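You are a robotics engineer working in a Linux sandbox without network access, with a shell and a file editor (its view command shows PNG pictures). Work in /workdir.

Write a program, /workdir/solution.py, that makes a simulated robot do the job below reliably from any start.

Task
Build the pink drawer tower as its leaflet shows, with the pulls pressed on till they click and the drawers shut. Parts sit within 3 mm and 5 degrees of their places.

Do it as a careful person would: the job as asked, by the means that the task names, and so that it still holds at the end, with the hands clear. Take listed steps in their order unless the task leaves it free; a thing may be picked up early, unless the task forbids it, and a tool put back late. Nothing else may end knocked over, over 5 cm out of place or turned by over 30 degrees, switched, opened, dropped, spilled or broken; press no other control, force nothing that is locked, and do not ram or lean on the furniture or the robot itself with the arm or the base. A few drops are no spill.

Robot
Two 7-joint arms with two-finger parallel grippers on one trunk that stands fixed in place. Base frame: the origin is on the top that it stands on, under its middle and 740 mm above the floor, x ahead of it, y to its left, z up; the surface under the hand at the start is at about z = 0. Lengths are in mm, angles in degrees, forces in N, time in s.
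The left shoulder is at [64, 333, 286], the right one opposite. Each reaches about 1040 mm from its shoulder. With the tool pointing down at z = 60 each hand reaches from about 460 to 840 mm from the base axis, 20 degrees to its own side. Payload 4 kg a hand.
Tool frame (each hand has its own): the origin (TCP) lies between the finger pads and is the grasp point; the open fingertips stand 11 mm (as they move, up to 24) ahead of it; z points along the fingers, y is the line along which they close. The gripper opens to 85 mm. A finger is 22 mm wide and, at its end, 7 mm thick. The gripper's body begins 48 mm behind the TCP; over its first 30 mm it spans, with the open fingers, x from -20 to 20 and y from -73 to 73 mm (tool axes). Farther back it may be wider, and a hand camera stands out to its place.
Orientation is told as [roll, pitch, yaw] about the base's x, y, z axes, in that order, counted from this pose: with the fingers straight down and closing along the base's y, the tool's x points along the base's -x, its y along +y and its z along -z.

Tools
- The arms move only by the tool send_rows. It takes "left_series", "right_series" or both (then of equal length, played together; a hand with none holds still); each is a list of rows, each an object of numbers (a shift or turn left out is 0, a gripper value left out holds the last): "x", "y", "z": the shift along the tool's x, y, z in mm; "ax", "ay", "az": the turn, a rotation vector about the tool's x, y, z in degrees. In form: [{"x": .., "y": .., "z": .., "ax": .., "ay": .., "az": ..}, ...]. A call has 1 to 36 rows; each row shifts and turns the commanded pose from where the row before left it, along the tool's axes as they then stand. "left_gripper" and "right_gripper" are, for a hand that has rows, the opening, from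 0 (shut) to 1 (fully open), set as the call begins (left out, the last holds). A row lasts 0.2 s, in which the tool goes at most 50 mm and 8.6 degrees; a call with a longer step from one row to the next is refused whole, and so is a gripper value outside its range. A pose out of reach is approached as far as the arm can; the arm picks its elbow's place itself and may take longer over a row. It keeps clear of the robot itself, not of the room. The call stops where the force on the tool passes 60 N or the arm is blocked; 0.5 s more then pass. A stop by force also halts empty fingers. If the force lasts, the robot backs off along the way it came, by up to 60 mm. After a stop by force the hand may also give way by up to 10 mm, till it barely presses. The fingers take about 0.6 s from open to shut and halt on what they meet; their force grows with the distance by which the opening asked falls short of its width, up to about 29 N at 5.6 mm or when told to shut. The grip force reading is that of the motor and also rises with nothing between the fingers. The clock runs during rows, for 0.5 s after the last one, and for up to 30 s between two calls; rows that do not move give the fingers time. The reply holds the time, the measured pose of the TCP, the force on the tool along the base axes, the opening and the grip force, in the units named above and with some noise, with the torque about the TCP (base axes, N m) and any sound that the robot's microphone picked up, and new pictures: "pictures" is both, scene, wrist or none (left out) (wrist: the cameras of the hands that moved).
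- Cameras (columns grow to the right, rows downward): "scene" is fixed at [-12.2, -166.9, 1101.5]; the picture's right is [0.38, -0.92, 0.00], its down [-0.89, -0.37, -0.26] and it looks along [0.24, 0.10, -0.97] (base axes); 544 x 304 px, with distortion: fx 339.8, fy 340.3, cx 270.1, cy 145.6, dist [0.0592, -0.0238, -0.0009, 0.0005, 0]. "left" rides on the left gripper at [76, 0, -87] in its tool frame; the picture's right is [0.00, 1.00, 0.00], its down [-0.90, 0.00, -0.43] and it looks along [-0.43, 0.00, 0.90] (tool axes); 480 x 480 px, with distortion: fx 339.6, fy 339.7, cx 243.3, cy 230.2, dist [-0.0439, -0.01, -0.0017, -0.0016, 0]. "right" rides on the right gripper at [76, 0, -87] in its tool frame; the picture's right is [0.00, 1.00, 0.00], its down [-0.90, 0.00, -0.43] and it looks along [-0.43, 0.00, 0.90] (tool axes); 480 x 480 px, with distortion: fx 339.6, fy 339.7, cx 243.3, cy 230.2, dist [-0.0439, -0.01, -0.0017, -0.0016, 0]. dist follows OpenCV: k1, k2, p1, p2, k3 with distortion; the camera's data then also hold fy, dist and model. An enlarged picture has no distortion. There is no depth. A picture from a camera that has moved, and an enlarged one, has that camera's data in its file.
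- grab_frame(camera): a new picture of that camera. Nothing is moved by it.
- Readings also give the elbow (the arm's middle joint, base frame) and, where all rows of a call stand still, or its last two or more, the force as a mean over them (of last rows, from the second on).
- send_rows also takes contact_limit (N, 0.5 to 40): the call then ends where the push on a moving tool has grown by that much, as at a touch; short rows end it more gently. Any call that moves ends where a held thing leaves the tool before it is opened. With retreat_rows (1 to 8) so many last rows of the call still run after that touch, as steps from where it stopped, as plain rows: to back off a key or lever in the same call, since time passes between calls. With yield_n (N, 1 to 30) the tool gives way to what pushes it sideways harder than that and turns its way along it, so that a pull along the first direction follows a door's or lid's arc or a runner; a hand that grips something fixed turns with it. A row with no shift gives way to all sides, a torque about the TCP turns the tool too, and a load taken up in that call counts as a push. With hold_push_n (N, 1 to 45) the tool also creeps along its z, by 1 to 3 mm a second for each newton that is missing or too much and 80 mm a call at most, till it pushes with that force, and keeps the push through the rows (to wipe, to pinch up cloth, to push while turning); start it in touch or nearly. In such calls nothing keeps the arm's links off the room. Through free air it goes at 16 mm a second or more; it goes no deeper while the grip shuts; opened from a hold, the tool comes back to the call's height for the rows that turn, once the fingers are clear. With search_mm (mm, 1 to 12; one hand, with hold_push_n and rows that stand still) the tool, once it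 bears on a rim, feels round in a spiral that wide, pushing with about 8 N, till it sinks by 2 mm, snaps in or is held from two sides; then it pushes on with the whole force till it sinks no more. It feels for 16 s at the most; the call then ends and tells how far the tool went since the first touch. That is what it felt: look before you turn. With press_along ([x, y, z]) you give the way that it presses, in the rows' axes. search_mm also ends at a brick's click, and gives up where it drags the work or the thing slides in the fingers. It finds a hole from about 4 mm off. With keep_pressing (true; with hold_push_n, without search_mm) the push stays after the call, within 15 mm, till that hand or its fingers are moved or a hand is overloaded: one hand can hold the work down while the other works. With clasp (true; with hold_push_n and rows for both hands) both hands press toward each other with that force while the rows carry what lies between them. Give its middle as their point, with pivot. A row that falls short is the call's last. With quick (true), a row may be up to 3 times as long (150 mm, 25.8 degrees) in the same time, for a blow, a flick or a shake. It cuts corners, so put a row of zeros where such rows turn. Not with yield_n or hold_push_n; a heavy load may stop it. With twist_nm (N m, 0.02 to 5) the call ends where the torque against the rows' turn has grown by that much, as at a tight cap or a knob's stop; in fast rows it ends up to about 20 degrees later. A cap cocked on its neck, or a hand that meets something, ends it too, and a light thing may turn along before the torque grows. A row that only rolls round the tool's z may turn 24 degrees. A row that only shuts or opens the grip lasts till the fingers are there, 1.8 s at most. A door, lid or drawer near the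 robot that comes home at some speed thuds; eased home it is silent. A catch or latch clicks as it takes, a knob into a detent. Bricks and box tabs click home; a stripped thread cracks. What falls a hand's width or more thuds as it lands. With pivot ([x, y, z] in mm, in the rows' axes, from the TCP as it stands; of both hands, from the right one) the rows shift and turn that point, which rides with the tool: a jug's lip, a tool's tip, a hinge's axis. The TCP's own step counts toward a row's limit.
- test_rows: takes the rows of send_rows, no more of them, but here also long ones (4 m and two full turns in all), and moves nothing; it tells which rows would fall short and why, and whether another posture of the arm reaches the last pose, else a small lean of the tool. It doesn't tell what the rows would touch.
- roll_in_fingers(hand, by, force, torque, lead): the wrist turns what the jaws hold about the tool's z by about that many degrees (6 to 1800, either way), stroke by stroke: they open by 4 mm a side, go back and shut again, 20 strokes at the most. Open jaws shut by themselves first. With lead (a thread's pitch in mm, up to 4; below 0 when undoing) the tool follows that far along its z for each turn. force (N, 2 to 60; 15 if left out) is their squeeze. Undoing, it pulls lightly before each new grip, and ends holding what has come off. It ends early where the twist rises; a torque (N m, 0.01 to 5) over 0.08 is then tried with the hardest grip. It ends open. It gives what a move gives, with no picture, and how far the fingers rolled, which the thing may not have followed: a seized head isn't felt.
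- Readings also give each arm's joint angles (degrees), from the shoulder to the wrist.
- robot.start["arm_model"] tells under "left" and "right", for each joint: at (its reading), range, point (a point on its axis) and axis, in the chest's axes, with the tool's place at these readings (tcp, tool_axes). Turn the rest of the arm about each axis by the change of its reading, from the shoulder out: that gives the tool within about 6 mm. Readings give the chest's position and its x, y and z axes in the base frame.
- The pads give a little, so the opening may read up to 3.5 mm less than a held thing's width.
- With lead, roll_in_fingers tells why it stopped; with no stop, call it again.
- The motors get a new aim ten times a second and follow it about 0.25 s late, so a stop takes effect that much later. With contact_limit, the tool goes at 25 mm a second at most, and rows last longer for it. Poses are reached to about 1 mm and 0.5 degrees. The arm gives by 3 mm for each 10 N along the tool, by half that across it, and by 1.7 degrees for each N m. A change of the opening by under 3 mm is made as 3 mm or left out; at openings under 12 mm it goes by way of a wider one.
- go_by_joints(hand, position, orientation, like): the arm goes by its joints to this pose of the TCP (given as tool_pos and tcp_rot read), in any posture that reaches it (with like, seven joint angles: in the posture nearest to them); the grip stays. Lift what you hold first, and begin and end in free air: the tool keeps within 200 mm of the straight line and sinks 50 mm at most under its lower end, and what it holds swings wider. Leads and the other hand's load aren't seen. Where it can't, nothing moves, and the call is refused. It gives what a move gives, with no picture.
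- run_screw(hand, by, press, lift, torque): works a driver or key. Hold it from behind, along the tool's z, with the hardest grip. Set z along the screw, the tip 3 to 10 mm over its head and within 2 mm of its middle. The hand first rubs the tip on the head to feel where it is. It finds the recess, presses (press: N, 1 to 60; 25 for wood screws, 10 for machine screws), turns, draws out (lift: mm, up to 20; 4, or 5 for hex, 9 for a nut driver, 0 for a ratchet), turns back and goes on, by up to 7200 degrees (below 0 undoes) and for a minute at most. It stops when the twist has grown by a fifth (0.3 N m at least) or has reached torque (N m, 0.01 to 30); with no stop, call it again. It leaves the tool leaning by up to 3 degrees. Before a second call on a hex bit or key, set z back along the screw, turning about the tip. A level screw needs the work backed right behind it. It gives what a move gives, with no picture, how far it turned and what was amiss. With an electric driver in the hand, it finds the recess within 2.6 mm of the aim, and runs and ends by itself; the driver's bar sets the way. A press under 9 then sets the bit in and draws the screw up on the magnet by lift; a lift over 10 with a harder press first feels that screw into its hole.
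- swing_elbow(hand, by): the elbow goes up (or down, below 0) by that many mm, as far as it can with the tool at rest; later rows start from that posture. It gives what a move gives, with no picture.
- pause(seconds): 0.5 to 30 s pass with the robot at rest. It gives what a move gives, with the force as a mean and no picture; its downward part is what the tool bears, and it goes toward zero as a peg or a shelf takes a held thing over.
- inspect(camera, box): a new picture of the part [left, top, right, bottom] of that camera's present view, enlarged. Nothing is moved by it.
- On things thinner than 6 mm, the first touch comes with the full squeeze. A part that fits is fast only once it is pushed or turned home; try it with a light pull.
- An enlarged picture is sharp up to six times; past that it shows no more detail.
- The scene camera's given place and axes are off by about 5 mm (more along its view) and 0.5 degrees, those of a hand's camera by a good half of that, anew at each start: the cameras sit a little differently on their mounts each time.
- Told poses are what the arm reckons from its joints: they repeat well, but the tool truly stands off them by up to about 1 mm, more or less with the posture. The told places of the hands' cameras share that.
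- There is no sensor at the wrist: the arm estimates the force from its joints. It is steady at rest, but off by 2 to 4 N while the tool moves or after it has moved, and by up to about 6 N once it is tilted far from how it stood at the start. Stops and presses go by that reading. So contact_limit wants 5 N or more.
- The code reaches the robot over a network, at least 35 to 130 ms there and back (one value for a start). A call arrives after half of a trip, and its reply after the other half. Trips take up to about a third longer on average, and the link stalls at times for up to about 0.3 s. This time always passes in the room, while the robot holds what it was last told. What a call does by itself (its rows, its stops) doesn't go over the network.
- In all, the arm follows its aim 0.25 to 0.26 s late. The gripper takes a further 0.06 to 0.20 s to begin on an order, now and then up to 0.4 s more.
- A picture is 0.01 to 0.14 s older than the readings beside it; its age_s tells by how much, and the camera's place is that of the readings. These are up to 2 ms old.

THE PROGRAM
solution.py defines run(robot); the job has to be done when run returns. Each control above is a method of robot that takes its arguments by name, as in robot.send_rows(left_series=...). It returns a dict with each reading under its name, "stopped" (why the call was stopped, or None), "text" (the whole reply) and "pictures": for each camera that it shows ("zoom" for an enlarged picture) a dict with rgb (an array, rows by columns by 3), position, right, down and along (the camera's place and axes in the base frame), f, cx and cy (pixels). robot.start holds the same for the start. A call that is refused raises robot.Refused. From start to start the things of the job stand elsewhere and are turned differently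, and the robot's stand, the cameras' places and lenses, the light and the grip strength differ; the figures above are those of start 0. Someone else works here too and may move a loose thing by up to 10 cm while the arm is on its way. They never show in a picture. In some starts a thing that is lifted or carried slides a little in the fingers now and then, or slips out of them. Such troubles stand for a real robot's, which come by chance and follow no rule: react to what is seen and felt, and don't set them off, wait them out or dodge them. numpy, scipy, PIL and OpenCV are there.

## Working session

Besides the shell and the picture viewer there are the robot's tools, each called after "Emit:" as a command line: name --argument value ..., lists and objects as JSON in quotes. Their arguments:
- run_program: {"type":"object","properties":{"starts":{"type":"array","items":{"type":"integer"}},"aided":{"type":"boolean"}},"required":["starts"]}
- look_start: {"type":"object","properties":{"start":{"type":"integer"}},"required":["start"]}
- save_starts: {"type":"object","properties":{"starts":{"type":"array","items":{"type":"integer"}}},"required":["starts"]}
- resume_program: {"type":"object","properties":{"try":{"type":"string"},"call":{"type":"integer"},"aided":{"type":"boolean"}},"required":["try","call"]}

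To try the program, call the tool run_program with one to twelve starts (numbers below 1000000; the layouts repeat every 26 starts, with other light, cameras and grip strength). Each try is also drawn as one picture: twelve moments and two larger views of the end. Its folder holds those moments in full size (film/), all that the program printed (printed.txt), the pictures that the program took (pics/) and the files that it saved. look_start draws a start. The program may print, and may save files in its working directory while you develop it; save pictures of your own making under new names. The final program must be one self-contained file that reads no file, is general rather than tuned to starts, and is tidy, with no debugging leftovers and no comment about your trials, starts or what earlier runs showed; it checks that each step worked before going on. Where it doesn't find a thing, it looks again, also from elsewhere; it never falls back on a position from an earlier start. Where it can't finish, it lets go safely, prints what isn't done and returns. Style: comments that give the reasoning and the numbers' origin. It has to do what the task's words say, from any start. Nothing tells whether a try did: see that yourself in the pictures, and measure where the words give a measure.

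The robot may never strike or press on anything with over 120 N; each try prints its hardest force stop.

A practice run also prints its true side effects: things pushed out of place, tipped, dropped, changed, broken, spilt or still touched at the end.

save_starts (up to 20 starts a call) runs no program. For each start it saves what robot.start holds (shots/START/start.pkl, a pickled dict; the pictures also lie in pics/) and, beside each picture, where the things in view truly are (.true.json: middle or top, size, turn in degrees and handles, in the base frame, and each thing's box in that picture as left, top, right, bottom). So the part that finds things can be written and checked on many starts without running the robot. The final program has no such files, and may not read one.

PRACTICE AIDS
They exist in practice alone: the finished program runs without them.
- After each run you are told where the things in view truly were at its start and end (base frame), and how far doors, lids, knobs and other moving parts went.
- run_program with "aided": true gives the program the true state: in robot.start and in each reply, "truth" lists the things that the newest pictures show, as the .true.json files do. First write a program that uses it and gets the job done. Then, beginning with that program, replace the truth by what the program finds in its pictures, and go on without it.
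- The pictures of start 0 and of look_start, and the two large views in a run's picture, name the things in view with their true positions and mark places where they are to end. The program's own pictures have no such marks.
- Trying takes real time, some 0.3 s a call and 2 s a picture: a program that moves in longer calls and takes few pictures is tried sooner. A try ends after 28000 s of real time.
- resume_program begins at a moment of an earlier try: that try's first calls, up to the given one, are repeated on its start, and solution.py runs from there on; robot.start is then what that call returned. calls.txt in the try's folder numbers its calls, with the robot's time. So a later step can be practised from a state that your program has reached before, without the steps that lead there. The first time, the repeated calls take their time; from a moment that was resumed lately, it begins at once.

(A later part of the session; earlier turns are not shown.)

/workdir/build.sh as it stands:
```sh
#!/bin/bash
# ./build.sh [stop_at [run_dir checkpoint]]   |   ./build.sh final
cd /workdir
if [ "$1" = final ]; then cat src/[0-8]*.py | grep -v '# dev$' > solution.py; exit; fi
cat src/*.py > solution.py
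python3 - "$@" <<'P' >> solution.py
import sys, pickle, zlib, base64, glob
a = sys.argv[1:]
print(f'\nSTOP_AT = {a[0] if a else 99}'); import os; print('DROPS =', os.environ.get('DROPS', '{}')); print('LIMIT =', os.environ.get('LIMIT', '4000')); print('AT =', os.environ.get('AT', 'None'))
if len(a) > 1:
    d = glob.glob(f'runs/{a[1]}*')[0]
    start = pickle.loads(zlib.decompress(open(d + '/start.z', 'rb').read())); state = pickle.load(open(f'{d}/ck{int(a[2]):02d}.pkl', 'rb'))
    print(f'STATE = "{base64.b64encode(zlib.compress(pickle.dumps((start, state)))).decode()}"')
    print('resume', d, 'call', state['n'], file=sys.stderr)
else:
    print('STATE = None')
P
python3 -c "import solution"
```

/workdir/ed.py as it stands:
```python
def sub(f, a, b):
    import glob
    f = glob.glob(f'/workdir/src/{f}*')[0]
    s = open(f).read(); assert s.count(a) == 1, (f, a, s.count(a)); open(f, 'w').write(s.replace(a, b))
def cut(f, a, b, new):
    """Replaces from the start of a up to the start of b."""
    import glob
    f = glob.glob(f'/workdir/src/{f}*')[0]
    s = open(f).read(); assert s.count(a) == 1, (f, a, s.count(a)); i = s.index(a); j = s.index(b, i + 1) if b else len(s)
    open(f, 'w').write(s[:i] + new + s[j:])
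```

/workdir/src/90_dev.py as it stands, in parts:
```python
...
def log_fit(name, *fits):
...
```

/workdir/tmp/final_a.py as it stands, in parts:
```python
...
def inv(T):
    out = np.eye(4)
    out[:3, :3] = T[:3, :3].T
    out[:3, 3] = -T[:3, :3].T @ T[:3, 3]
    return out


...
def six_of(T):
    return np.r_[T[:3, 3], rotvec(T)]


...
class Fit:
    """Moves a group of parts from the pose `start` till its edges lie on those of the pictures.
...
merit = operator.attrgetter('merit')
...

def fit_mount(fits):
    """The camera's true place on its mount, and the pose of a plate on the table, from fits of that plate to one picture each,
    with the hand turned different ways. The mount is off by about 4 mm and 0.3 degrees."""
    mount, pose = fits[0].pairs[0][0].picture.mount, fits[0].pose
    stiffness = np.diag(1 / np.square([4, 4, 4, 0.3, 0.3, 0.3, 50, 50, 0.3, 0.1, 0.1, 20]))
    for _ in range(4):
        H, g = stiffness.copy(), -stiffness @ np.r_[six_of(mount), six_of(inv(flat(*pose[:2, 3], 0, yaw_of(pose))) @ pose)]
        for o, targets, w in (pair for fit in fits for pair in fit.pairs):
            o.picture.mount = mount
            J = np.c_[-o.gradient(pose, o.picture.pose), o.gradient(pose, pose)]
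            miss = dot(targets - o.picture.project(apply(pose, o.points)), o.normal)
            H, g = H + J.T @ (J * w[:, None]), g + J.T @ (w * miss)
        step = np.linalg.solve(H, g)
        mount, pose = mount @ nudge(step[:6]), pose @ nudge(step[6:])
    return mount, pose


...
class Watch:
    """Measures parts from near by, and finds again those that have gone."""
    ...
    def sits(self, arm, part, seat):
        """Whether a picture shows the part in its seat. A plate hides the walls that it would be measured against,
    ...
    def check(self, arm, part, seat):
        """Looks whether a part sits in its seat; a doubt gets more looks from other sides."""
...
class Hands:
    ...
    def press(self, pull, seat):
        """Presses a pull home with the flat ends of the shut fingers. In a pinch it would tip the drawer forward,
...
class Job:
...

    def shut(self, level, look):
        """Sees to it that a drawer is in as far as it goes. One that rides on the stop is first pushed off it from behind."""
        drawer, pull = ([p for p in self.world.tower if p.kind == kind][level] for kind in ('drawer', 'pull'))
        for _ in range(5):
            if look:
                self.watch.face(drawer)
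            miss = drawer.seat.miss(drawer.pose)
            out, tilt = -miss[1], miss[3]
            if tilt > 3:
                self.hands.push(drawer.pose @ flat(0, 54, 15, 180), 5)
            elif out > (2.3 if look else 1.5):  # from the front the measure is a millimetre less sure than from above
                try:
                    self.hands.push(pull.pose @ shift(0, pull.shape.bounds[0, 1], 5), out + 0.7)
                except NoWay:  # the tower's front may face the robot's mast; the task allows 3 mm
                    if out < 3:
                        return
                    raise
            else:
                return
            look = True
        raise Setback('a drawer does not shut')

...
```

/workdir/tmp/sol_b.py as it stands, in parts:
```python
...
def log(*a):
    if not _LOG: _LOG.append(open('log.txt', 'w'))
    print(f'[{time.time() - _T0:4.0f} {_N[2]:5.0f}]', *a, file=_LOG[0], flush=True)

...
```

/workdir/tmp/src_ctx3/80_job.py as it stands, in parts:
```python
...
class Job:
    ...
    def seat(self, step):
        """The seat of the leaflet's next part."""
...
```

```bash
cd /workdir && sed -n 2120,2385p solution.py
```

```text
                    arm.mount = mount
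                    return True
        return False


# ------------------------------------------------------------------ close looks

# The share of a part's edges that a close look finds: over SURE if it is there, and over CLEAR only if it also lies as supposed.
SURE, CLEAR = 0.4, 0.58


def fit_held(part, prior, pads, picture, others):
    """Fits a part between the `pads`, which leave it free only to slide and to turn about their line."""
    def trial(by, spread, spans, count):
        slide = shift(*pads[:3, :3] @ by)
        return best_fit(part.members, slide @ prior, [picture], spread, others, slide @ pads, spans, count)

    # The camera's place may be off by 3 mm against the fingers, and a pull is so short that it can sit askew.
    askew = 3 if part.kind == 'pull' else 1
    fit = trial([0, 0, 0], (1.3, 1.5, 1.5, askew, 4, askew), {0: (1, 1), 1: (3, 0.75), 2: (1, 1)}, 3)
    y = np.clip(apply(inv(pads) @ fit.pose @ inv(prior), pads[:3, 3])[1], -3, 3)
    # Things behind the part have edges too, so the less likely a slide and the less is seen, the better it has to fit.
    # Most slides go straight down.
    for gain, by, spread, spans in (
            (0.45, [0, y, 7], (1.2, 0.6, 8, askew, 3, askew), {0: (3, 1), 2: (12, 1), 4: (4, 2)}),
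            (0.9, [0, y, 0], (4, 0.6, 4, askew, 6, askew), {0: (8, 1), 2: (8, 1), 4: (12, 2)}),
            (1.5, [0, y, 0], (9, 0.6, 9, askew, 15, askew), {0: (24, 1.5), 2: (18, 1.5), 4: (28, 3)})):
        if gain < 1 or fit.match < SURE:
            slid = trial(by, spread, spans, 4)
            if slid.match - fit.match + (fit.oddness - slid.oddness) / 40 > gain / np.sqrt(max(slid.seen, 20)):
                fit = slid
    return fit


class Watch:
    """Measures parts from near by, and finds again those that have gone."""

    def __init__(self, scout):
        self.scout, self.pilot, self.world, self.rig = scout, scout.pilot, scout.world, scout.rig

    def lookout(self, arm, tool, parts, least, spot):
        """Takes the hand, turned as `tool`, to a place near that pose and at least so much higher,
        from which the parts' edges best tell where the `spot` is."""
        terrain, pose, others = self.world.terrain(tool[:3, 3], 500, 2.0), parts[0].pose, self.world.solids(parts)
        away = unit((tool[:3, :3] @ [-1, 0, -0.3]) * [1, 1, 0])
        back = unit(Z - tool[:3, 2])
        offsets = np.array([a * away + b * np.cross(Z, away) + c * back / back[2]
                            for a in (-35, 0, 35, 70, 105) for b in (-80, -40, 0, 40, 80) for c in least + np.array([0, 40, 85])])
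        poses = np.array([shift(*offset) @ tool for offset in offsets])
        views = np.array([arm.foresee(at) for at in poses])
        fit = (terrain.headroom(poses, arm.points, 6) > arm.air - 3) & (self.world.reach(arm, poses)[1] > 3)
        fit &= [view.within(view.project(spot + 20 * np.r_[np.eye(3)[:2], -np.eye(3)[:2]])).all() for view in views]
        doubts = []
        for offset, view in zip(offsets[fit], views[fit]):
            o = Outline(members_of(parts, pose), pose, view, others)
            J = o.gradient(pose, flat(*spot))
            # An edge that is far from the spot tells less: the part may lean, and the camera's errors grow across its view.
            trust = 0.5 * o.firmness / (1 + (norm(apply(pose, o.points) - spot) / 50) ** 2)
            H = J.T * trust @ J + np.diag(1 / np.square([5, 5, 2, 0.5, 0.5, 5]))
            # A degree of turn counts as a millimetre, and the arm errs by about 1 mm in 500 on its way from there.
            doubts.append(np.diag(np.linalg.inv(H)) @ [1, 1, 0.3, 0, 0, 1] + (norm(offset) / 500) ** 2)
        for k in np.argsort(doubts)[:3]:
            with contextlib.suppress(NoWay):
                return self.pilot.go(arm, poses[fit][k], tool)
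        self.pilot.go(arm, self.pilot.above(arm, tool, least + 30), tool)

    def refit(self, part, pictures, loose=False):
        """The best fit of close pictures to a part that lies as it did, or nearly so if it is `loose`."""
        others = self.world.solids([part])
        angle = 24 if part.kind == 'pull' else 6
        fits = [fit_resting(p, pictures, others, 8, angle, (4, 15) if loose else (0.6, 0.2), 2) for p in turnings(part)]
        fit = max(fits, key=merit)
        return fit

    def study(self, part, arms=None):
        """Two close looks from different sides, which tell how a part lies even if it leans on something or has fallen over.
        Returns whether it is there."""
        pictures, poses, arms = [], [], arms or self.rig.free_arms
        while len(poses) < 2:
            arm = self.pilot.view(arms, part.middle, 150 + part.shape.radius, unlike=poses, slant=18)
            if arm is None:
                break
            arms = [arm]
            poses.append(arm.pose)
            pictures.append(look_at(arm, around(part)))
        return bool(pictures) and self.make_out(part, pictures)

    def make_out(self, part, pictures):
        """Tells from close pictures how a part lies: as it did, or else in whatever way fits them clearly better."""
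        if part.kind in ('pull', 'cup') and len(pictures) == 2:  # only small parts are enlarged so much that the views disagree
            pictures = [picture.halved() for picture in pictures]
            reconcile(pictures, part.shape.colour, part.middle, part.shape.radius + 12)
        fit = self.refit(part, pictures, loose=True)
        if part.lost or fit.match < CLEAR:
            odd = fit_any(self.world, part, pictures, 15, [fit.pose])
            fit = odd if part.lost or odd.merit > 1.2 * fit.merit and odd.match > fit.match else fit
        if fit.match > SURE:
            part.pose = right_way_up(fit.pose, pictures) if part.kind == 'divider' and fit.pose[2, 2] < 0.9 else fit.pose
            part.pose = settled(part, self.world.floor(part))
        return fit.match > SURE

    def examine(self, part, arm, tool):
        """A look at a part on the way to taking it."""
        self.lookout(arm, tool, [part], 70, part.middle)
        fit = self.refit(part, [look_at(arm, around(part))])
        if fit.match > (SURE + CLEAR) / 2:
            part.pose = fit.pose
        elif not self.study(part, [arm]):
            part.lost = True
            raise Setback(f'a {part.kind} is not where it was')

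    def recount(self, pictures):
        """Checks the loose parts that the pictures should show, for whatever moved one part may have moved more.
        Those that are missed are looked for in the same pictures, lying as such parts usually do."""
        world, missed = self.world, []
        for part in [p for p in world.loose if p.kind in KIT and len(best_views(pictures, p, 2)) == 2]:
            fit = fit_resting(part, best_views(pictures, part, 2), world.solids([part]))
            if fit.seen > 2 * part.shape.radius and fit.match < 0.3:
                part.lost = True
                missed.append(part)
        for found in search({p.kind for p in missed}, pictures, [p for p in world.known() if p.kind in KIT]):
            alike = [p for p in missed if p.lost and p.kind == found.kind]
            part = min(alike, key=lambda p: norm(p.middle - found.middle), default=None)
            if part and found.match > 0.5:
                part.pose, part.lost = found.pose, False
        self.scout.add_holders(pictures)

    def refind(self, part):
        """Looks for a part that isn't where it was: near by first, then all over the table. Returns whether it was found."""
        world, pictures, centre = self.world, [], np.r_[part.middle[:2], 0]
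        last, refuted = Part(part.kind, shift(*centre[:2]) @ as_it_lies(part)), []
        nodes = sorted(self.scout.nodes, key=lambda n: norm(n - centre))
        for spots in ([centre, centre], nodes[:4], nodes[4:12], nodes[12:]):
            poses = []
            for spot in filter(world.relief.near_table, spots):
                arm = self.pilot.view(self.rig.free_arms, spot, 380, unlike=poses[-1:], slant=10)
                if arm:
                    poses.append(arm.pose)
                    pictures.append(arm.snap())
            if not poses:
                continue
            self.recount(pictures)
            leads = search([part.kind], pictures, [p for p in world.known() if p.kind in KIT], rests=ALL_RESTS)
            views = best_views(pictures[-len(poses):], last, 2)
            if views:  # it may lean on something, or lie on the tower
                fit = fit_any(world, last, views, 100, [lead.pose for lead in leads])
                leads = [Part(part.kind, fit.pose)] * int(fit.match > 0.33) + leads
            for lead in leads:
                if not any(map(lead.overlaps, refuted)):
                    part.pose = lead.pose
                    if self.study(part):
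                        part.lost = False
                        self.scout.add_holders(pictures)
                        return True
                    refuted.append(lead)
            refuted = refuted[1:]  # the likeliest lead gets another chance
        part.pose = last.pose
        return False

    def in_hand(self, arm, least=0.28):
        """The held part's pose in the hand as a picture shows it, or None if it can't be made out."""
        part, prior = arm.held, arm.pose @ arm.grasp
        picture = look_at(arm, apply(prior, corners(part.shape.bounds + [[-10], [10]])))
        picture.blinds = arm.blinds(arm.pose, load=False)
        fit = fit_held(part, prior, arm.pose @ shift(z=tip_ahead(arm.width) - 8), picture, self.world.solids())
        return inv(arm.pose) @ fit.pose if fit.match > least else None

    def frame(self):
        """The tower's uppermost pink parts. All have a little play, so those lower down tell less about the next seat."""
        return [p for p in self.world.tower if p.shape.colour == 'pink'][-3:]

    def locate(self, pictures):
        """Measures where the tower stands now; it is light and slides at any touch."""
        base, frame = self.world.tower[0], self.frame()
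        level = flat(*base.pose[:2, 3], 0, yaw_of(base.pose))
        fit = best_fit(members_of(frame, base.pose), level, pictures, (8, 8, 1, 0.25, 0.25, 8), self.world.solids(frame),
                       level @ shift(z=frame[-1].middle[2]), {0: (9, 1.5), 1: (9, 1.5), 5: (6, 1)})
        if fit.seen < 80:
            return
        base.lost = fit.match < 0.33
        if base.lost:
            raise Setback('the tower is not where it was')
        self.world.move(base, fit.pose)

    def refind_tower(self):
        """Looks for the tower up to 12 cm and 45 degrees from where it stood."""
        world, base, frame = self.world, self.world.tower[0], self.frame()
        spot = frame[-1].middle
        arm = self.pilot.view(self.rig.free_arms, spot, 330)
        if arm is None:
            raise Setback('the tower is out of sight')
        members, pictures = members_of(frame, base.pose), [arm.snap()]
        loose = [p for p in world.loose if p.shape.colour == 'pink']
        fits = [best_fit(members, base.pose @ turn(Z, yaw), pictures, (150, 150, 1, 0.25, 0.25, 30), (), shift(*spot),
                         {0: (120, 4), 1: (120, 4), 5: (5, 5)}, 3) for yaw in range(-45, 46, 15)]
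        fit = max((f for f in fits if not any(map(Part('base', f.pose).overlaps, loose))), key=merit, default=None)
        if fit is None or fit.match < SURE:
            raise Setback('the tower is nowhere to be seen')
        world.move(base, fit.pose)
        base.lost = False

    def measure_drawer(self, drawer, pictures):
        """A drawer may be drawn out, and has a millimetre of play to either side. Returns whether it was seen."""
        riders, goal = self.world.built_in(drawer), drawer.seat.goal
        members, others = members_of(riders, drawer.pose), self.world.solids(riders)
        priors = [(goal @ shift(y=drawer.seat.miss(drawer.pose)[1]), 10)]
        # Pressing on its pull tips an uncovered drawer, whose back may then come down on the stop: 9 mm in 108 are 4.8 degrees.
        if drawer.middle[2] > self.frame()[-1].bottom:
            priors.append((goal @ shift(y=-54) @ turn(X, 4.8) @ shift(y=56), 4))
        fits = [best_fit(members, prior, pictures, (0.5, 5, 0.2, 0.1, 0.1, 0.4), others, prior, {1: (reach, 1)})
                for prior, reach in priors]
        fit = fits[-1] if fits[-1].merit > fits[0].merit + 15 else fits[0]
        if fit.match > 0.25:
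            self.world.move(drawer, fit.pose)
        return fit.match > 0.25

    def sight(self, arm, seat):
        """Measures the held part and its seat from one place, so that the arm's and the camera's errors cancel."""
        host, spot = seat.host, seat.goal[:3, 3] + seat.entry * Z
        self.lookout(arm, seat.goal @ inv(arm.grasp), [host] if host.kind == 'drawer' else self.frame(), seat.entry + 25, spot)
        grasp = self.in_hand(arm)
        if grasp is None:
            raise Setback(f'the {arm.held.kind} does not lie in the fingers as it should')
        arm.grasp = grasp
        pictures = [look_at(arm, np.vstack([around(p) for p in self.frame()]))]
        self.locate(pictures)
        if host.kind == 'drawer':
            near = seat.goal[:3, 3] + corners(np.array([[-25, -25, 0], [25, 25, 20]]))
            self.measure_drawer(host, pictures + [look_at(arm, near)])

    def realign(self, arm, seat):
        """Measures the seat again from where the held part has landed beside it; so near, all errors are the same for both."""
        host = seat.host
        group = self.world.built_in(host) if host.kind == 'drawer' else self.frame()
        fit = best_fit(members_of(group, host.pose), host.pose, [arm.snap()], (2, 2, 0.5, 0.1, 0.1, 0.5),
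                       self.world.solids(group), seat.goal @ shift(z=seat.entry), {0: (3, 1), 1: (3, 1)})
        if fit.match > SURE and fit.seen > 60:
            self.world.move(host, fit.pose)

    def belied(self, part, picture, pose):
        """Whether the colours tell that edges fitted at `pose` belong to the storey below, which has much the same outline.
        A missing pull leaves the white lug bare, and in the place of a missing wall's pegs the table shows."""
        def colour_at(colour, points):
            uv, shown = picture.shows(points)
            return sample(picture.colour(colour), uv[shown & ~hidden(points, picture.pose[:3, 3], self.world.solids([part]))])

        lug = apply(part.seat.goal, [(x, -3.5, 0.5) for x in range(-7, 8)])
        if part.kind == 'pull':
            return colour_at('white', lug).sum() > colour_at('teal', lug).sum()
        return part.kind == 'wall' and np.any(colour_at('pink', apply(pose, [(0, -PEG_Y, 48), (0, PEG_Y, 48)])) < 0.5)

    def sits(self, arm, part, seat):
        """Whether a picture shows the part in its seat. A plate hides the walls that it would be measured against,
        but its pegs leave it no play: if it lies level and low enough, it tells where the tower is."""
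        plate, wide = part.kind in ('shelf', 'top'), [arm.snap()]
        if not plate:
            self.locate(wide)
        if seat.host.kind == 'drawer':
            self.measure_drawer(seat.host, wide)
        close = [look_at(arm, around(part))] if part.shape.radius < 20 else wide
        reach = 8 if plate else 3
        along = 0.3 if part.kind == 'divider' else reach  # a divider's ends are hidden, and the drawer's sides leave it no play
        fit = best_fit(part.members, seat.goal, close, (along, reach, 2, 2, 2, 3), self.world.solids([part]), seat.goal,
                       {0: (along, 1), 1: (reach, 1)}, 2)
        miss = seat.miss(fit.pose)
        if fit.match < SURE or norm(miss[:3] * [3 / reach, 3 / reach, 1]) > 2.8 or norm(miss[3:]) > 4:
```

```bash
cd /workdir && sed -n 2385,2590p solution.py
```

```text
        if fit.match < SURE or norm(miss[:3] * [3 / reach, 3 / reach, 1]) > 2.8 or norm(miss[3:]) > 4:
            return False
        if self.belied(part, close[0], fit.pose):
            return False
        shifted = seat.goal @ flat(*miss[:2], 0, miss[5])
        if plate:
            self.world.move(seat.host, shifted @ inv(seat.place))
        part.pose = shifted if part.kind == 'drawer' else seat.goal
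        return True

    def check(self, arm, part, seat):
        """Looks whether a part sits in its seat; a doubt gets more looks from other sides."""
        world, poses = self.world, []
        part.pose, part.seat = seat.goal, seat
        with contextlib.suppress(NoWay):
            self.lookout(arm, arm.aim, [part] + [seat.host] * (seat.host.kind == 'drawer'), 25, part.middle)
        while arm:
            with contextlib.suppress(Setback):
                if self.sits(arm, part, seat):
                    return
            poses.append(arm.pose)
            arm = len(poses) < 3 and self.pilot.view(self.rig.free_arms, part.middle, 220, unlike=poses)
        part.seat, world.tower = None, [p for p in world.tower if p is not part]
        part.lost = not self.study(part)
        raise Setback(f'the {part.kind} does not sit right')

    def audit(self, arm):
        """Nothing holds the uppermost walls down, so a knock may have taken one off."""
        for wall in [p for p in self.frame() if p.kind == 'wall' and self.world.floor(p) < p.top - 12]:
            self.check(arm, wall, wall.seat)

    def face(self, drawer):
        """Measures a drawer from the front, for the parts above hide it."""
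        poses = []
        while len(poses) < 3:
            arm = self.pilot.view(self.rig.arms, apply(drawer.pose, [0, -60, 20]), 220, poses, 35, drawer.pose[:3, 1])
            if arm is None:
                break
            poses.append(arm.pose)
            picture = arm.snap()
            self.locate([picture])
            if self.measure_drawer(drawer, [picture]):
                break


# ------------------------------------------------------------------ taking and putting

TOUCH = 8.0  # N; the force reading wanders by up to 4 N while the arm moves

# A part that has come down to this height over its seat is well within its guides, and a pull's stem is in its hole.
GUIDED = dict(wall=3, drawer=6, pull=6, divider=12, shelf=4, top=4, cup=5)

# Where to try when a part lands beside its guides, whose chamfers take up about a millimetre. Each miss is measured,
# so the second try has the same aim.
PECKS = [(0, 0), (0, 0), (1.4, 0), (-1.4, 0), (0, 1.4), (0, -1.4), (1.7, 1.7), (-1.7, -1.7), (1.7, -1.7), (-1.7, 1.7)]


class Hands:
    """All that is done by touching."""

    def __init__(self, watch):
        self.watch, self.pilot, self.world, self.rig = watch, watch.pilot, watch.world, watch.world.rig

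    def take(self, plan):
        arm, part, planned = plan.arm, plan.part, plan.part.pose
        self.watch.examine(part, arm, planned @ plan.grip)
        change = six_of(inv(planned) @ part.pose)
        if norm(change[:3]) > 6 or norm(change[3:]) > 10:
            raise Setback(f'the {part.kind} lies otherwise than planned for')
        tool = part.pose @ plan.grip
        near = drawn_back(tool)
        above = self.pilot.above(arm, near, 0)
        self.pilot.go(arm, above, tool)
        arm.send([arm.aim] * 2, opening_for(plan.width))
        arm.settle(above, 0.6, 0.5)
        play = arm.aim @ inv(above)
        if arm.send([play @ near, play @ tool], contact_limit=TOUCH) and arm.pose[2, 3] > tool[2, 3] + 2:
            raise Setback(f'the fingers met something over the {part.kind}')
        if part.kind == 'divider' and abs(part.pose[2, 1]) > 0.9:  # lying on its face, it is thinner than the doubt of its height
            arm.slide(-6 * Z, 2, contact_limit=TOUCH - 2)
        else:
            arm.settle(tool, 0.7, 0.6)
        arm.fingers(0)
        # The opening reads up to 3.5 mm too little, and a pull that is taken askew may turn to a narrower side.
        least = 8 if part.kind == 'pull' else max(plan.width - 4, 0.4 * plan.width)
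        if not least < arm.opening < plan.width + (1 if plan.seat.host else 2.5):
            arm.fingers(opening_for(plan.width))
            raise Setback(f'the fingers missed the {part.kind} or have it askew')
        # The fingers have centred the part between them.
        off = apply(inv(arm.pose), tool[:3, 3])
        arm.held, arm.width, arm.grasp = part, plan.width, shift(y=-off[1]) @ inv(arm.pose) @ part.pose
        if arm.slide(16 * Z, 4) or arm.line(self.pilot.above(arm, arm.aim, 10)):
            raise Setback(f'the {part.kind} does not come free')

    def release(self, arm):
        arm.let_go()
        arm.fingers(opening_for(arm.width))
        near = drawn_back(arm.aim)
        arm.send([near, self.pilot.above(arm, near, 0)])

    def lower(self, arm, goal, hover, under=8.0):
        """Lowers the held part from `hover` mm over a pose till it touches."""
        if arm.settle(shift(z=hover) @ goal @ inv(arm.grasp)):
            arm.slide(-(hover + under) * Z, 3, contact_limit=TOUCH)

    def lay(self, arm, seat):
        """Lays the held part down on the table, and looks how it has come to rest."""
        part, tool = arm.held, seat.goal @ inv(arm.grasp)
        self.pilot.go(arm, self.pilot.above(arm, tool, 20), tool)
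        grasp = self.watch.in_hand(arm)
        arm.grasp = arm.grasp if grasp is None else grasp
        arm.line(shift(z=10) @ seat.goal @ inv(arm.grasp), 12, contact_limit=TOUCH)
        self.lower(arm, seat.goal, 10, 10)
        self.release(arm)
        part.lost = not self.watch.study(part)

    def landing(self, arm, seat):
        """By how much a part that has been lowered misses its seat. The arm's reading is the finer measure,
        but a part that lands on one corner turns in the pads at less force than the arm can feel."""
        felt, grasp = seat.miss(arm.pose @ arm.grasp), self.watch.in_hand(arm, 0.35)
        if grasp is None and felt[2] > GUIDED[arm.held.kind]:
            raise Setback(f'the {arm.held.kind} has landed too high, and no longer lies in the fingers as it did')
        if grasp is None or seat.miss(arm.pose @ grasp)[2] < -3.5:  # it can't have sunk into the tower
            return felt
        arm.grasp, seen = grasp, seat.miss(arm.pose @ grasp)
        return seen if norm(seen - felt) > 2.5 else felt

    def put(self, arm, seat, pecks):
        """Sets the held part into its seat in the tower."""
        kind, hover = arm.held.kind, seat.entry + 3
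        self.watch.sight(arm, seat)
        # On the way down a pull has to clear the drawer's rim, and a drawer the stop behind it.
        out = shift(y=-6.0 * (kind == 'drawer'))
        tool = shift(z=hover) @ seat.goal @ out @ shift(y=-2.5 * (kind == 'pull')) @ inv(arm.grasp)
        self.pilot.go(arm, self.pilot.above(arm, tool, 12), shift(z=-hover) @ tool)
        if arm.line(tool, 6, contact_limit=TOUCH):
            raise Setback(f'something is in the way of the {kind}')
        self.rig.heard = ''
        for x, y in pecks:
            # A drawer has play along its length, but a degree of turn takes up all that it has between the walls.
            goal = seat.goal @ out @ (flat(0.7 * x, 0, 0, 0.6 * y) if kind == 'drawer' else shift(x, y))
            arm.line(shift(z=hover) @ goal @ inv(arm.grasp))
            self.lower(arm, goal, hover)
            miss = self.landing(arm, seat)
            if not -6 < miss[2] < hover - 1 or norm(miss[3:]) > 6:
                raise Setback(f'the {kind} has turned in the fingers, or does not rest where it should')
            if miss[2] < GUIDED[kind] and (norm(miss[3:]) < 3 or kind == 'divider'):
                break
            self.watch.realign(arm, seat)
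            arm.slide((hover - miss[2]) * Z)
        else:
            raise Setback(f'the {kind} does not go in')
        if kind == 'drawer':
            arm.slide(0.7 * Z)
            arm.slide((0.5 - seat.miss(arm.pose @ arm.grasp)[1]) * seat.goal[:3, 1], 2, contact_limit=TOUCH)
        self.release(arm)

    def fingertip(self, tips, way):
        """Takes a hand with shut fingers to the best of the poses `tips`, from which it is to push by `way`."""
        tools = np.array(tips) @ shift(z=-tip_ahead(0))
        terrain = self.world.terrain(tools[0, :3, 3], 360, 1.0)
        fit = terrain.headroom(tools, finger_points(0), 1) > 1
        fit &= np.minimum(*(terrain.headroom(shift(*at) @ tools, WRIST_POINTS, 8) for at in (0 * way, way))) > 6
        choices = [(cost + norm(rotvec(inv(arm.aim) @ tool)) / 400 + (arm in self.pilot.parked), arm, tool)
                   for arm in self.rig.arms for cost, tool in zip(reach_cost(self.world, arm, tools)[fit], tools[fit])
                   if cost < np.inf]
        if not choices:
            raise NoWay('no finger can get there')
        return min(choices, key=lambda choice: choice[0])[1:]

    def press(self, pull, seat):
        """Presses a pull home with the flat ends of the shut fingers. In a pinch it would tip the drawer forward,
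        for its lug stands out over the edge; under a flat end it can't tip without rising."""
        spot = seat.goal @ shift(0, -8, pull.shape.bounds[1, 2] + 10)
        arm, tool = self.fingertip([spot @ tool_at(yaw, 0) for yaw in (90, -90)], -10 * Z)
        self.pilot.go(arm, self.pilot.above(arm, tool), tool)
        arm.fingers(0)
        arm.line(tool, 12)
        arm.settle(tool)
        arm.slide(-13 * Z, 3, contact_limit=TOUCH)
        while 'snap' not in self.rig.heard and arm.reading('force')[2] < 30 and arm.aim[2, 3] > tool[2, 3] - 25:
            if arm.slide(-2 * Z):
                break
        arm.line(self.pilot.above(arm, tool))

    def push(self, spot, by):
        """Pushes on a `spot`, along that pose's y, with the edge of the shut fingers' end. They start 6 mm before it."""
        tips = [spot @ shift(y=-6 - 7.5 * abs(np.sin(np.radians(yaw)))) @ tool_at(90 + yaw, -lean) @ shift(11) @ turn(Z, side)
                for lean in (5, 12, 22, 35, 50) for yaw in (0, -35, 35) for side in (0, 180)]
        way = (6 + by) * spot[:3, 1]
        arm, tool = self.fingertip(tips, way)
        self.pilot.go(arm, self.pilot.above(arm, tool), tool)
        arm.fingers(0)
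        if not arm.line(tool, 12, contact_limit=TOUCH):
            arm.settle(tool)
            arm.slide(way, 2, contact_limit=TOUCH)
            arm.line(tool, 6)
        arm.line(self.pilot.above(arm, tool))


# ------------------------------------------------------------------ the job

# The leaflet's steps after the base.
STEPS = ['wall', 'wall', 'drawer', 'pull', 'divider', 'shelf'] * 2 + ['wall', 'wall', 'drawer', 'pull', 'divider', 'top', 'cup']
```

```bash
cd /workdir && grep -n -B3 -A3 "fit = max(fits, key=merit)$" src/66_track.py | head -30; grep -n -A4 "fit = max((Fit" src/30_vision.py; grep -n "press\|snap" src/70_hands.py src/90_dev.py src/80_job.py; ls runs | tail -40 | tr '\n' ' '; cat ov
```

```text
67-        others = self.world.solids([part])
68-        angle = 24 if part.kind == 'pull' else 6
69-        fits = [fit_resting(p, pictures, others, 8, angle, (4, 15) if loose else (0.6, 0.2), 2) for p in turnings(part)]
70:        fit = max(fits, key=merit)
71-        log_fit('see_' + part.kind, fit)  # dev
72-        log('    merits', [round(merit(f)) for f in fits], 'moved', np.round(six_of(inv(part.pose) @ fit.pose), 1))  # dev
73-        return fit
361:    fit = max((Fit(members, prior, pictures, spread, others, axes, start) for start in starts), key=merit)
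362-    fit.args = (members, prior, pictures, spread, others, axes, spans)  # dev
363-    return fit
364-
365-
src/70_hands.py:129:    def press(self, pull, seat):
src/70_hands.py:139:        while 'snap' not in self.rig.heard and arm.reading('force')[2] < 30 and arm.aim[2, 3] > tool[2, 3] - 25:
src/70_hands.py:142:        log('    pressed', np.round((arm.pose - tool)[:3, 3], 1), self.rig.heard)  # dev
src/90_dev.py:5:np.set_printoptions(suppress=True, linewidth=200)
src/90_dev.py:97:        start, state = pickle.loads(zlib.decompress(base64.b64decode(STATE)))
src/90_dev.py:115:    open('start.z', 'wb').write(zlib.compress(pickle.dumps(small)))
src/80_job.py:132:                    with contextlib.suppress(NoWay):
src/80_job.py:163:        if plan.part.kind == 'pull' and 'snap' not in self.rig.heard:
src/80_job.py:164:            hands.press(plan.part, plan.seat)
src/80_job.py:230:        regardless = contextlib.suppress(Setback, self.rig.robot.Refused)
038_start193 038_start194 038_start195 038_start196 039_start197 039_start198 039_start199 039_start200 039_start201 039_start202 040_start203 040_start204 040_start205 040_start206 040_start214 040_start228 041_start207 041_start208 041_start209 041_start210 041_start211 041_start212 042_start213 042_start215 042_start216 042_start217 042_start218 042_start219 043_start220 043_start221 043_start222 043_start223 043_start224 043_start225 044_start226 044_start227 044_start229 044_start230 044_start231 044_start232 #!/bin/bash
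# ov batch : only the steps with something to tell
for d in /workdir/runs/$1*; do echo "== $(basename $d) $(tail -1 $d/log.txt | cut -c1-80)"; W=${W:-600} /workdir/sm $(basename $d) 1 | grep -E '<|NOTE [^d]|!|\.[012][0-9]\(f' ; done
```

```bash
cd /workdir && for d in runs/04[0-3]*; do [ -f $d/log.txt ] && echo $d $(grep -c snap $d/log.txt) $(grep -ci "press" $d/log.txt); done; grep -n -i -B6 -A3 "snap" runs/043_start220/log.txt | cut -c1-200 | head -50; head -5 runs/044_start226/calls.txt; grep -ci snap runs/044_*/calls.txt
```

```text
runs/040_start203 6 0
runs/040_start204 7 1
runs/040_start205 6 0
runs/040_start206 6 0
runs/040_start214 6 0
runs/040_start228 6 0
runs/041_start207 6 0
runs/041_start208 6 0
runs/041_start209 6 0
runs/041_start210 6 0
runs/041_start211 6 0
runs/041_start212 6 0
runs/043_start220 6 0
runs/043_start221 7 1
runs/043_start222 7 1
runs/043_start223 7 1
runs/043_start224 7 1
runs/043_start225 6 0
265-[ 487   553]    . send_ r 4  [320.3, -72.0, 102.5] [-0.2, 15.6, 173.5] lag [-0.3 -0.6  0.2] F [-0.9, -1.0, -1.1] w 26.0 q [64, 23, 10, 128, 25, 24, -84]  
266-[ 489   555]    . send_ r 7 {'contact_limit': 8.0} [320.4, -71.5, 60.6] [-0.2, 15.6, 173.5] lag [-0.2 -0.1 -0.2] F [-0.8, -1.4, 1.1] w 26.0 q [66, 30, 14, 130, 27, 15, -88]  
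267-[ 489   556]    . send_ r 1  [318.2, -71.5, 60.5] [-0.2, 15.6, 173.5] lag [ 0.1 -0.3 -0.3] F [-0.6, -1.3, 0.4] w 26.0 q [67, 30, 14, 130, 27, 15, -88]  
268-[ 490   557]    . send_ r 2  [317.8, -70.6, 61.5] [-0.2, 15.6, 173.5] lag [-0.3  0.3  0.4] F [-1.1, -1.2, 0.3] w 26.0 q [67, 30, 14, 130, 27, 15, -88]  
269-[ 491   558]    . send_ r 2  [318.1, -71.3, 60.5] [-0.1, 15.3, 173.2] lag [-0.2  0.  -0.1] F [-1.6, -0.8, -0.1] w 26.0 q [66, 30, 13, 130, 27, 16, -88]  
270-[ 491   559]    . send_ r 2  [318.1, -71.2, 60.7] [-0.1, 15.4, 173.2] lag [-0.2  0.  -0.2] F [-1.3, -0.7, 0.0] w 26.0 q [66, 30, 13, 130, 27, 16, -88]  
271:[ 493   561]    . send_ r 7 {'contact_limit': 8.0} [318.5, -71.4, 49.9] [-0.1, 15.4, 173.2] lag [ 0.2 -0.2  8.5] F [-0.3, -0.8, -0.4] w 26.0 q [67, 32, 14, 130, 27, 13, -88] {'heard': 'snap', 'sto
272:[ 493   561]    TEXT heard: snap
273-[ 493   561]     lowered [-0.18 -0.4   0.56  0.01  0.03 -0.21]
274-[ 494   561]   fit f028 hand_pull match 0.58 seen 68 doubt [0.61 0.54 0.85 2.05 1.82 1.85]
275-[ 494   561]     slid [ 0.11 -0.44 -0.1   0.08 -0.85  0.15]
--
533-[ 746   857]    . send_ r 7 {'contact_limit': 8.0} [315.2, -72.3, 106.0] [-0.4, -22.2, -5.3] lag [-1.1 -0.5 -0.2] F [-1.3, -0.7, -0.2] w 26.0 q [41, 26, -27, 130, 63, 37, 54]  
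534-[ 749   859]    . send_ r 1  [312.9, -72.7, 106.5] [-0.3, -22.4, -5.5] lag [-1.  -1.2  0.3] F [1.0, 0.4, -0.6] w 26.0 q [42, 26, -28, 130, 63, 38, 53]  
535-[ 751   860]    . send_ r 2  [313.4, -72.2, 105.5] [-0.2, -21.8, -5.5] lag [-1.2 -1.7 -0.4] F [1.1, -1.0, 0.2] w 26.0 q [41, 26, -28, 130, 62, 37, 54]  
536-[ 754   861]    . send_ r 2  [313.6, -71.4, 105.5] [-0.1, -21.7, -5.5] lag [-1.4 -1.4 -1. ] F [-0.3, -0.6, -0.5] w 26.0 q [41, 26, -28, 130, 62, 37, 54]  
537-[ 757   862]    . send_ r 2  [313.4, -71.4, 106.8] [-0.1, -21.7, -6.0] lag [-1.8 -1.4 -0.2] F [-1.3, -0.2, -1.6] w 26.0 q [41, 26, -28, 130, 62, 38, 55]  
538-[ 758   863]    . send_ r 2  [314.3, -71.1, 105.6] [-0.5, -21.8, -5.5] lag [-1.3 -1.  -0.9] F [-2.6, 0.6, -0.3] w 26.0 q [41, 26, -28, 129, 62, 38, 55]  
539:[ 761   865]    . send_ r 7 {'contact_limit': 8.0} [314.6, -70.9, 95.1] [-0.5, -21.8, -5.5] lag [-1.  -0.8  8.1] F [-1.3, -0.9, 0.2] w 26.0 q [42, 28, -26, 130, 65, 36, 52] {'heard': 'snap', 'stop
540:[ 761   865]    TEXT heard: snap
541-[ 761   865]     lowered [ 0.55 -0.66  0.42  0.02  0.21  0.07]
542-[ 763   865]   fit f072 hand_pull match 0.89 seen 25 doubt [0.91 0.86 1.18 2.51 3.51 2.44]
543-[ 763   865]     slid [-0.01  0.09  0.01 -0.02 -0.09 -0.04]
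--
849-[1120  1289]    . send_ r 7 {'contact_limit': 8.0} [320.9, -71.4, 146.0] [0.3, 15.5, 174.3] lag [ 0.   0.2 -0.1] F [-1.1, -1.3, -0.5] w 26.0 q [74, 18, 22, 124, 13, 32, -69]  
850-[1120  1290]    . send_ r 1  [318.5, -71.8, 145.9] [0.3, 15.5, 174.3] lag [ 0.1 -0.5 -0.2] F [-0.8, -1.4, -1.1] w 26.0 q [74, 17, 22, 125, 13, 32, -70]  
851-[1121  1291]    . send_ r 2  [318.5, -71.5, 145.7] [0.0, 15.3, 173.9] lag [ 0.2 -0.6 -0.6] F [-1.0, -1.1, -1.7] w 26.0 q [74, 17, 22, 125, 13, 32, -70]  
852-[1121  1292]    . send_ r 2  [318.5, -71.4, 146.7] [0.0, 15.3, 173.9] lag [ 0.3 -0.7  0. ] F [-1.4, -1.1, -2.3] w 26.0 q [74, 17, 22, 124, 13, 32, -70]  
853-[1122  1293]    . send_ r 2  [318.5, -71.5, 146.6] [0.0, 15.3, 174.4] lag [ 0.3 -0.8  0.4] F [-1.0, -1.5, -1.6] w 26.0 q [74, 17, 22, 125, 13, 32, -69]  
854-[1122  1294]    . send_ r 2  [318.4, -71.5, 145.7] [0.1, 15.3, 174.4] lag [ 0.3 -1.  -0.1] F [-1.2, -1.6, -0.9] w 26.0 q [74, 17, 22, 125, 13, 32, -69]  
855:[1127  1296]    . send_ r 7 {'contact_limit': 8.0} [318.2, -70.8, 136.4] [0.3, 15.5, 174.1] lag [ 0.1 -0.3 10.1] F [-1.3, -1.5, -1.3] w 26.0 q [74, 19, 22, 125, 13, 30, -70] {'heard': 'snap', 'sto
856:[1127  1296]    TEXT heard: snap
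857-[1127  1296]     lowered [ 0.4   0.17  1.75 -0.16  0.18 -0.11]
858-[1128  1296]   fit f119 hand_pull match 0.47 seen 69 doubt [0.64 0.58 0.92 2.11 1.81 1.9 ]
859-[1128  1296]     slid [ 0.19 -0.05  0.26 -0.31 -0.56  0.38]
1 1.3 s send_rows
2 2.4 s send_rows
3 3.4 s send_rows
4 5.8 s send_rows
5 14.2 s go_by_joints
runs/044_start226/calls.txt:0
runs/044_start227/calls.txt:0
runs/044_start229/calls.txt:0
runs/044_start230/calls.txt:0
runs/044_start231/calls.txt:0
runs/044_start232/calls.txt:0
```

```bash
cd /workdir && grep -h "pressed" runs/0[2-4]*/log.txt | awk '{print ($NF=="snap"||$NF ~ /snap/) ? "snap" : "NONE"}' | sort | uniq -c; grep "pressed" runs/0[2-4]*/log.txt | grep -v snap | cut -c1-150; cat src/90_dev.py | head -125
```

```text
      3 NONE
     40 snap
runs/023_start53/log.txt:[ 511   909]     pressed [  0.5   0.4 -22.2] 
runs/027_start103/log.txt:[ 831   897]     pressed [  1.7   0.4 -21.2] 
runs/029_start173/log.txt:[1638  1703]     pressed [  1.1  -1.1 -21.2] 


import time, pickle, traceback
_T0, _LOG, _N = time.time(), [], [0, 0, 0.0]
np.set_printoptions(suppress=True, linewidth=200)

def tilt_of(T):
    return np.degrees(np.arccos(np.clip(T[2, 2], -1, 1)))

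def log(*a):
    if not _LOG: _LOG.append(open('log.txt', 'w'))
    print(f'[{time.time() - _T0:4.0f} {_N[2]:5.0f}]', *a, file=_LOG[0], flush=True)

def log_call(rig, name, arguments):
    _N[0] += 1; r = rig.reply; _N[2] = r.get('t', 0)
    if len(_N) == 3: _N.append(_N[2])
    if _N[2] - _N[3] > LIMIT: log('NOTE time limit'); raise SystemExit
    hand = arguments.get('hand') or ('left' if 'left_series' in arguments else 'right')
    opts = {k: (round(v, 2) if isinstance(v, float) else v) for k, v in arguments.items() if not k.endswith('series') and k not in ('hand', 'like', 'position', 'orientation')}
    extra = {k: v for k, v in r.items() if k not in ('text', 'pictures', 'stopped', 't') and not k.startswith(('left', 'right', 'chest', 'hardest', 'stops so'))}
    log('   .', name[:5], hand[0], len(arguments.get(hand + '_series', [])), opts or '', r[hand + '_tool_pos'], r[hand + '_tcp_rot'], 'lag', np.round((rig.arms[hand == 'right'].pose - rig.arms[hand == 'right'].aim)[:3, 3], 1), 'F', r[hand + '_force'], 'w', r[hand + '_gripper_width'],
        'q', np.round(r[hand + '_joint angles']).astype(int).tolist(), extra or '', ('STOP ' + r['stopped']) if r['stopped'] else '')
    known = ('t:', 'left_', 'right_', 'chest ')
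    for line in r['text'].splitlines():
        if line.strip() and not any(k in line for k in ('joints allow', 'so far', 'row 1')) and not line.startswith(known) and line != r['stopped']: log('   TEXT', line[:300])

def log_world(world):
    for p in world.parts: log('  part', p.kind, np.round(p.pose[:3, 3], 1), round(yaw_of(p.pose), 1), round(tilt_of(p.pose), 1), round(float(getattr(p, 'match', 0)), 2))
    h = world.terrain((400, 0), 700, 2.0).heights
    v = np.interp(h, [0, 12, 50, 100, 300, 2000], [0, 50, 110, 160, 225, 255]).astype(np.uint8)
    cv2.imwrite('terrain.png', cv2.applyColorMap(np.ascontiguousarray(v.T[::-1, ::-1]), cv2.COLORMAP_TURBO)[140:590])

def log_fit(name, *fits):
    _N[1] += 1
    ims = {}
    for fit in fits:
        for o, targets, w in fit.pairs:
            p = o.picture
            im = ims.setdefault(id(p), cv2.resize(p.rgb[:, :, ::-1], None, fx=1.5, fy=1.5, interpolation=cv2.INTER_CUBIC))
            trust = w / o.firmness
            for uv, t in zip(o.uv, trust):
                cv2.circle(im, tuple(np.round(((uv + .5) * 1.5 - .5) * 8).astype(int)), 7, (0, 255, 0) if t > 0.3 else (255, 80, 0), -1, cv2.LINE_AA, 3)
    for k, im in enumerate(ims.values()): cv2.imwrite(f'f{_N[1]:03d}_{name}{k}.jpg', im, [cv2.IMWRITE_JPEG_QUALITY, 88])
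    members, prior, pictures, spread, others, axes, spans = fits[0].args
    kinds = {id(s): k for k, s in SHAPES.items()}
    pics = [(p.told, p.f, p.mount, p.blinds, p.arm.name) for p in pictures]
    pickle.dump((_N[1], name, [(kinds[id(s)], T) for s, T in members], prior, pics, spread, list(others), axes, spans, fits[0].pose), open('fits.pkl', 'ab'))
    log(f'  fit f{_N[1]:03d} {name}', *[f'match {f.match:.2f} seen {f.seen:.0f} doubt {np.round(f.doubt, 2)}' for f in fits])

class Counted:
    """Counts the robot's calls, as calls.txt does."""
    def __init__(self, robot, start, n): self._r, self.start, self.n, self.Refused = robot, start, n, robot.Refused
    def __getattr__(self, name):
        def f(**k):
            self.n += 1
            return getattr(self._r, name)(**k)
        return f

def checkpoint(job):
    w, rig = job.world, job.rig
    state = dict(parts=[(p.kind, p.pose) for p in w.parts], seats=[p.seat and (p.seat.place, w.parts.index(p.seat.host), p.seat.entry, p.seat.step) for p in w.parts], tower=[w.parts.index(p) for p in w.tower], heights=w.relief.heights,
                 arms=[(a.mount, a.aim, a in job.pilot.parked) for a in rig.arms], n=rig.robot.n)
    pickle.dump(state, open(f'ck{len(w.tower):02d}.pkl', 'wb'))
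    log(f'=== checkpoint {len(w.tower)} at call {rig.robot.n}')
    if len(w.tower) >= STOP_AT: raise SystemExit

def restore_seats(job, state):
    w = job.world
    if 'seats' in state:
        for p, s in zip(w.parts, state['seats']): p.seat = s and Seat(s[0], w.parts[s[1]], *s[2:])
    else:
        tower = w.tower
        for step, p in enumerate(tower[1:]):
            w.tower = tower[:step + 1]
            p.seat = min(job.seats(step), key=lambda s: norm(s.miss(p.pose)[3:]))
        w.tower = tower

def mishap(job, plan):
    """Drops parts on purpose: DROPS maps a step to how far along the way to its seat."""
    step = job.open_steps()[0]
    if step in DROPS and plan.seat.host:
        share, arm = DROPS.pop(step), plan.arm
        goal = job.pilot.above(arm, plan.seat.goal @ plan.grip, 60)
        path = job.pilot.route(arm, goal, job.world.terrain())
        job.pilot.make_way(arm, path); job.pilot.parked.discard(arm)
        k = max(1, int(len(path) * share))
        job.pilot.follow(arm, path[:k])
        part, arm.held = arm.held, None
        log('    NOTE drop', part.kind, np.round(six_of(arm.pose @ arm.grasp)))
        arm.send(path[k:k + 4] or [arm.aim] * 3, opening_for(arm.width))
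        part.pose, part.lost = arm.pose @ arm.grasp, True
        raise Setback('dropped on purpose')

def run(robot):
    if STATE:
        import base64, zlib
        start, state = pickle.loads(zlib.decompress(base64.b64decode(STATE)))
        start = {**start, **{k: v for k, v in robot.start.items() if k != 'pictures'}}
        job = Job(Counted(robot, start, state['n'])); w = job.world
        w.parts = [Part(*p) for p in state['parts']]; w.tower = [w.parts[k] for k in state['tower']]; w.relief.heights = state['heights']
        restore_seats(job, state)
        for a, (mount, aim, parked) in zip(job.rig.arms, state['arms']):
            a.mount, a.aim, a.told_camera = mount, aim, start['told'][a.name]
            if parked: job.pilot.parked.add(a)
        if AT:
            job.rig.robot.n, job.pilot.parked = AT[0], set()
            for a in job.rig.arms: a.aim = a.pose
            low = min(job.rig.arms, key=lambda a: a.aim[2, 3])
            p = [p for p in w.loose if p.kind == AT[1]][AT[2] if len(AT) > 2 else 0]; p.pose, p.lost = shift(*low.aim[:3, 3]), True
    else:
        start = robot.start
        job = Job(Counted(robot, start, 0))
    small = {**start, 'pictures': {k: {**v, 'rgb': 0 * np.asarray(v['rgb'])} for k, v in start['pictures'].items()}, 'told': {a.name: a.told_camera for a in job.rig.arms}}
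    import zlib
    open('start.z', 'wb').write(zlib.compress(pickle.dumps(small)))
    try:
        if not STATE: job.prepare()
        job.build()
        job.retire()
        log('NOTE done')
    except SystemExit:
        pass
    except Exception:
        log(traceback.format_exc()); print(traceback.format_exc()[-500:])
```

```bash
cd /workdir && cat ed.py && tail -c 300 src/20_shapes.py | cat -A | tail -4 && sed -n 125,145p src/70_hands.py
```

```text
def sub(f, a, b):
    import glob
    f = glob.glob(f'/workdir/src/{f}*')[0]
    s = open(f).read(); assert s.count(a) == 1, (f, a, s.count(a)); open(f, 'w').write(s.replace(a, b))
def cut(f, a, b, new):
    """Replaces from the start of a up to the start of b."""
    import glob
    f = glob.glob(f'/workdir/src/{f}*')[0]
    s = open(f).read(); assert s.count(a) == 1, (f, a, s.count(a)); i = s.index(a); j = s.index(b, i + 1) if b else len(s)
    open(f, 'w').write(s[:i] + new + s[j:])
$
SHAPES = dict(board=make_board(), rack=make_rack(), base=make_base(), wall=make_wall(), drawer=make_drawer(), pull=make_pull(),$
              divider=make_divider(), shelf=make_shelf(), top=make_top(), cup=make_cup())$
$
        if not choices:
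            raise NoWay('no finger can get there')
        return min(choices, key=lambda choice: choice[0])[1:]

    def press(self, pull, seat):
        """Presses a pull home with the flat ends of the shut fingers. In a pinch it would tip the drawer forward,
        for its lug stands out over the edge; under a flat end it can't tip without rising."""
        spot = seat.goal @ shift(0, -8, pull.shape.bounds[1, 2] + 10)
        arm, tool = self.fingertip([spot @ tool_at(yaw, 0) for yaw in (90, -90)], -10 * Z)
        self.pilot.go(arm, self.pilot.above(arm, tool), tool)
        arm.fingers(0)
        arm.line(tool, 12)
        arm.settle(tool)
        arm.slide(-13 * Z, 3, contact_limit=TOUCH)
        while 'snap' not in self.rig.heard and arm.reading('force')[2] < 30 and arm.aim[2, 3] > tool[2, 3] - 25:
            if arm.slide(-2 * Z):
                break
        log('    pressed', np.round((arm.pose - tool)[:3, 3], 1), self.rig.heard)  # dev
        arm.line(self.pilot.above(arm, tool))

    def push(self, spot, by):
```

```bash
cd /workdir && PYTHONPATH=/workdir python3 - <<'E'
from ed import *
s=open('src/20_shapes.py').read(); open('src/20_shapes.py','w').write(s.rstrip('\n')+'\n')
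cut('30', "    fit = max((Fit(members, prior", "\n\ndef fit_mount", "    return max((Fit(members, prior, pictures, spread, others, axes, start) for start in starts), key=merit)\n")
cut('66', "        fit = max(fits, key=merit)\n        log_fit('see_'", "\n    def study", "        return max(fits, key=merit)\n")
sub('90', "class Counted:", '''_best_fit, _refit = best_fit, Watch.refit
def best_fit(members, prior, pictures, spread, others, axes, spans, count=3):
    fit = _best_fit(members, prior, pictures, spread, others, axes, spans, count)
    fit.args = (members, prior, pictures, spread, others, axes, spans)
    return fit
def refit(self, part, pictures, loose=False):
    fit = _refit(self, part, pictures, loose)
    log_fit('see_' + part.kind, fit)
    log('    merits', [round(merit(fit))], 'moved', np.round(six_of(inv(part.pose) @ fit.pose), 1))
    return fit
Watch.refit = refit

class Counted:''')
sub('80', """        if plan.part.kind == 'pull' and 'snap' not in self.rig.heard:
            hands.press(plan.part, plan.seat)
        self.watch.check(plan.arm, plan.part, plan.seat)
""", """        self.prove(plan)
""")
sub('80', """    def shut(self, level, look):""", '''    def prove(self, plan):
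        """Looks whether a part sits. A pull that has not clicked as it went in is pressed first, up to three times."""
        def unclicked():
            return plan.part.kind == 'pull' and 'snap' not in self.rig.heard

        for _ in range(3):
            if unclicked():
                self.hands.press(plan.part, plan.seat)
            self.watch.check(plan.arm, plan.part, plan.seat)
            if not unclicked():
                return
        print(f'Not sure: the pull of step {plan.seat.step + 1} sits and has been pressed hard, but no click was heard.')

    def shut(self, level, look):''')
E
./build.sh final && python3 -c "import solution" && diff tmp/final_a.py solution.py; python3 -m pyflakes solution.py 2>&1 | head; ./build.sh
```

```text
350d349
< 
706,707c705
<     fit = max((Fit(members, prior, pictures, spread, others, axes, start) for start in starts), key=merit)
<     return fit
---
>     return max((Fit(members, prior, pictures, spread, others, axes, start) for start in starts), key=merit)
2191,2192c2189
<         fit = max(fits, key=merit)
<         return fit
---
>         return max(fits, key=merit)
2741,2743c2738
<         if plan.part.kind == 'pull' and 'snap' not in self.rig.heard:
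<             hands.press(plan.part, plan.seat)
<         self.watch.check(plan.arm, plan.part, plan.seat)
---
>         self.prove(plan)
2746a2742,2754
> 
>     def prove(self, plan):
>         """Looks whether a part sits. A pull that has not clicked as it went in is pressed first, up to three times."""
>         def unclicked():
>             return plan.part.kind == 'pull' and 'snap' not in self.rig.heard
> 
>         for _ in range(3):
>             if unclicked():
>                 self.hands.press(plan.part, plan.seat)
>             self.watch.check(plan.arm, plan.part, plan.seat)
>             if not unclicked():
>                 return
>         print(f'Not sure: the pull of step {plan.seat.step + 1} sits and has been pressed hard, but no click was heard.')
python3.13: No module named pyflakes
```

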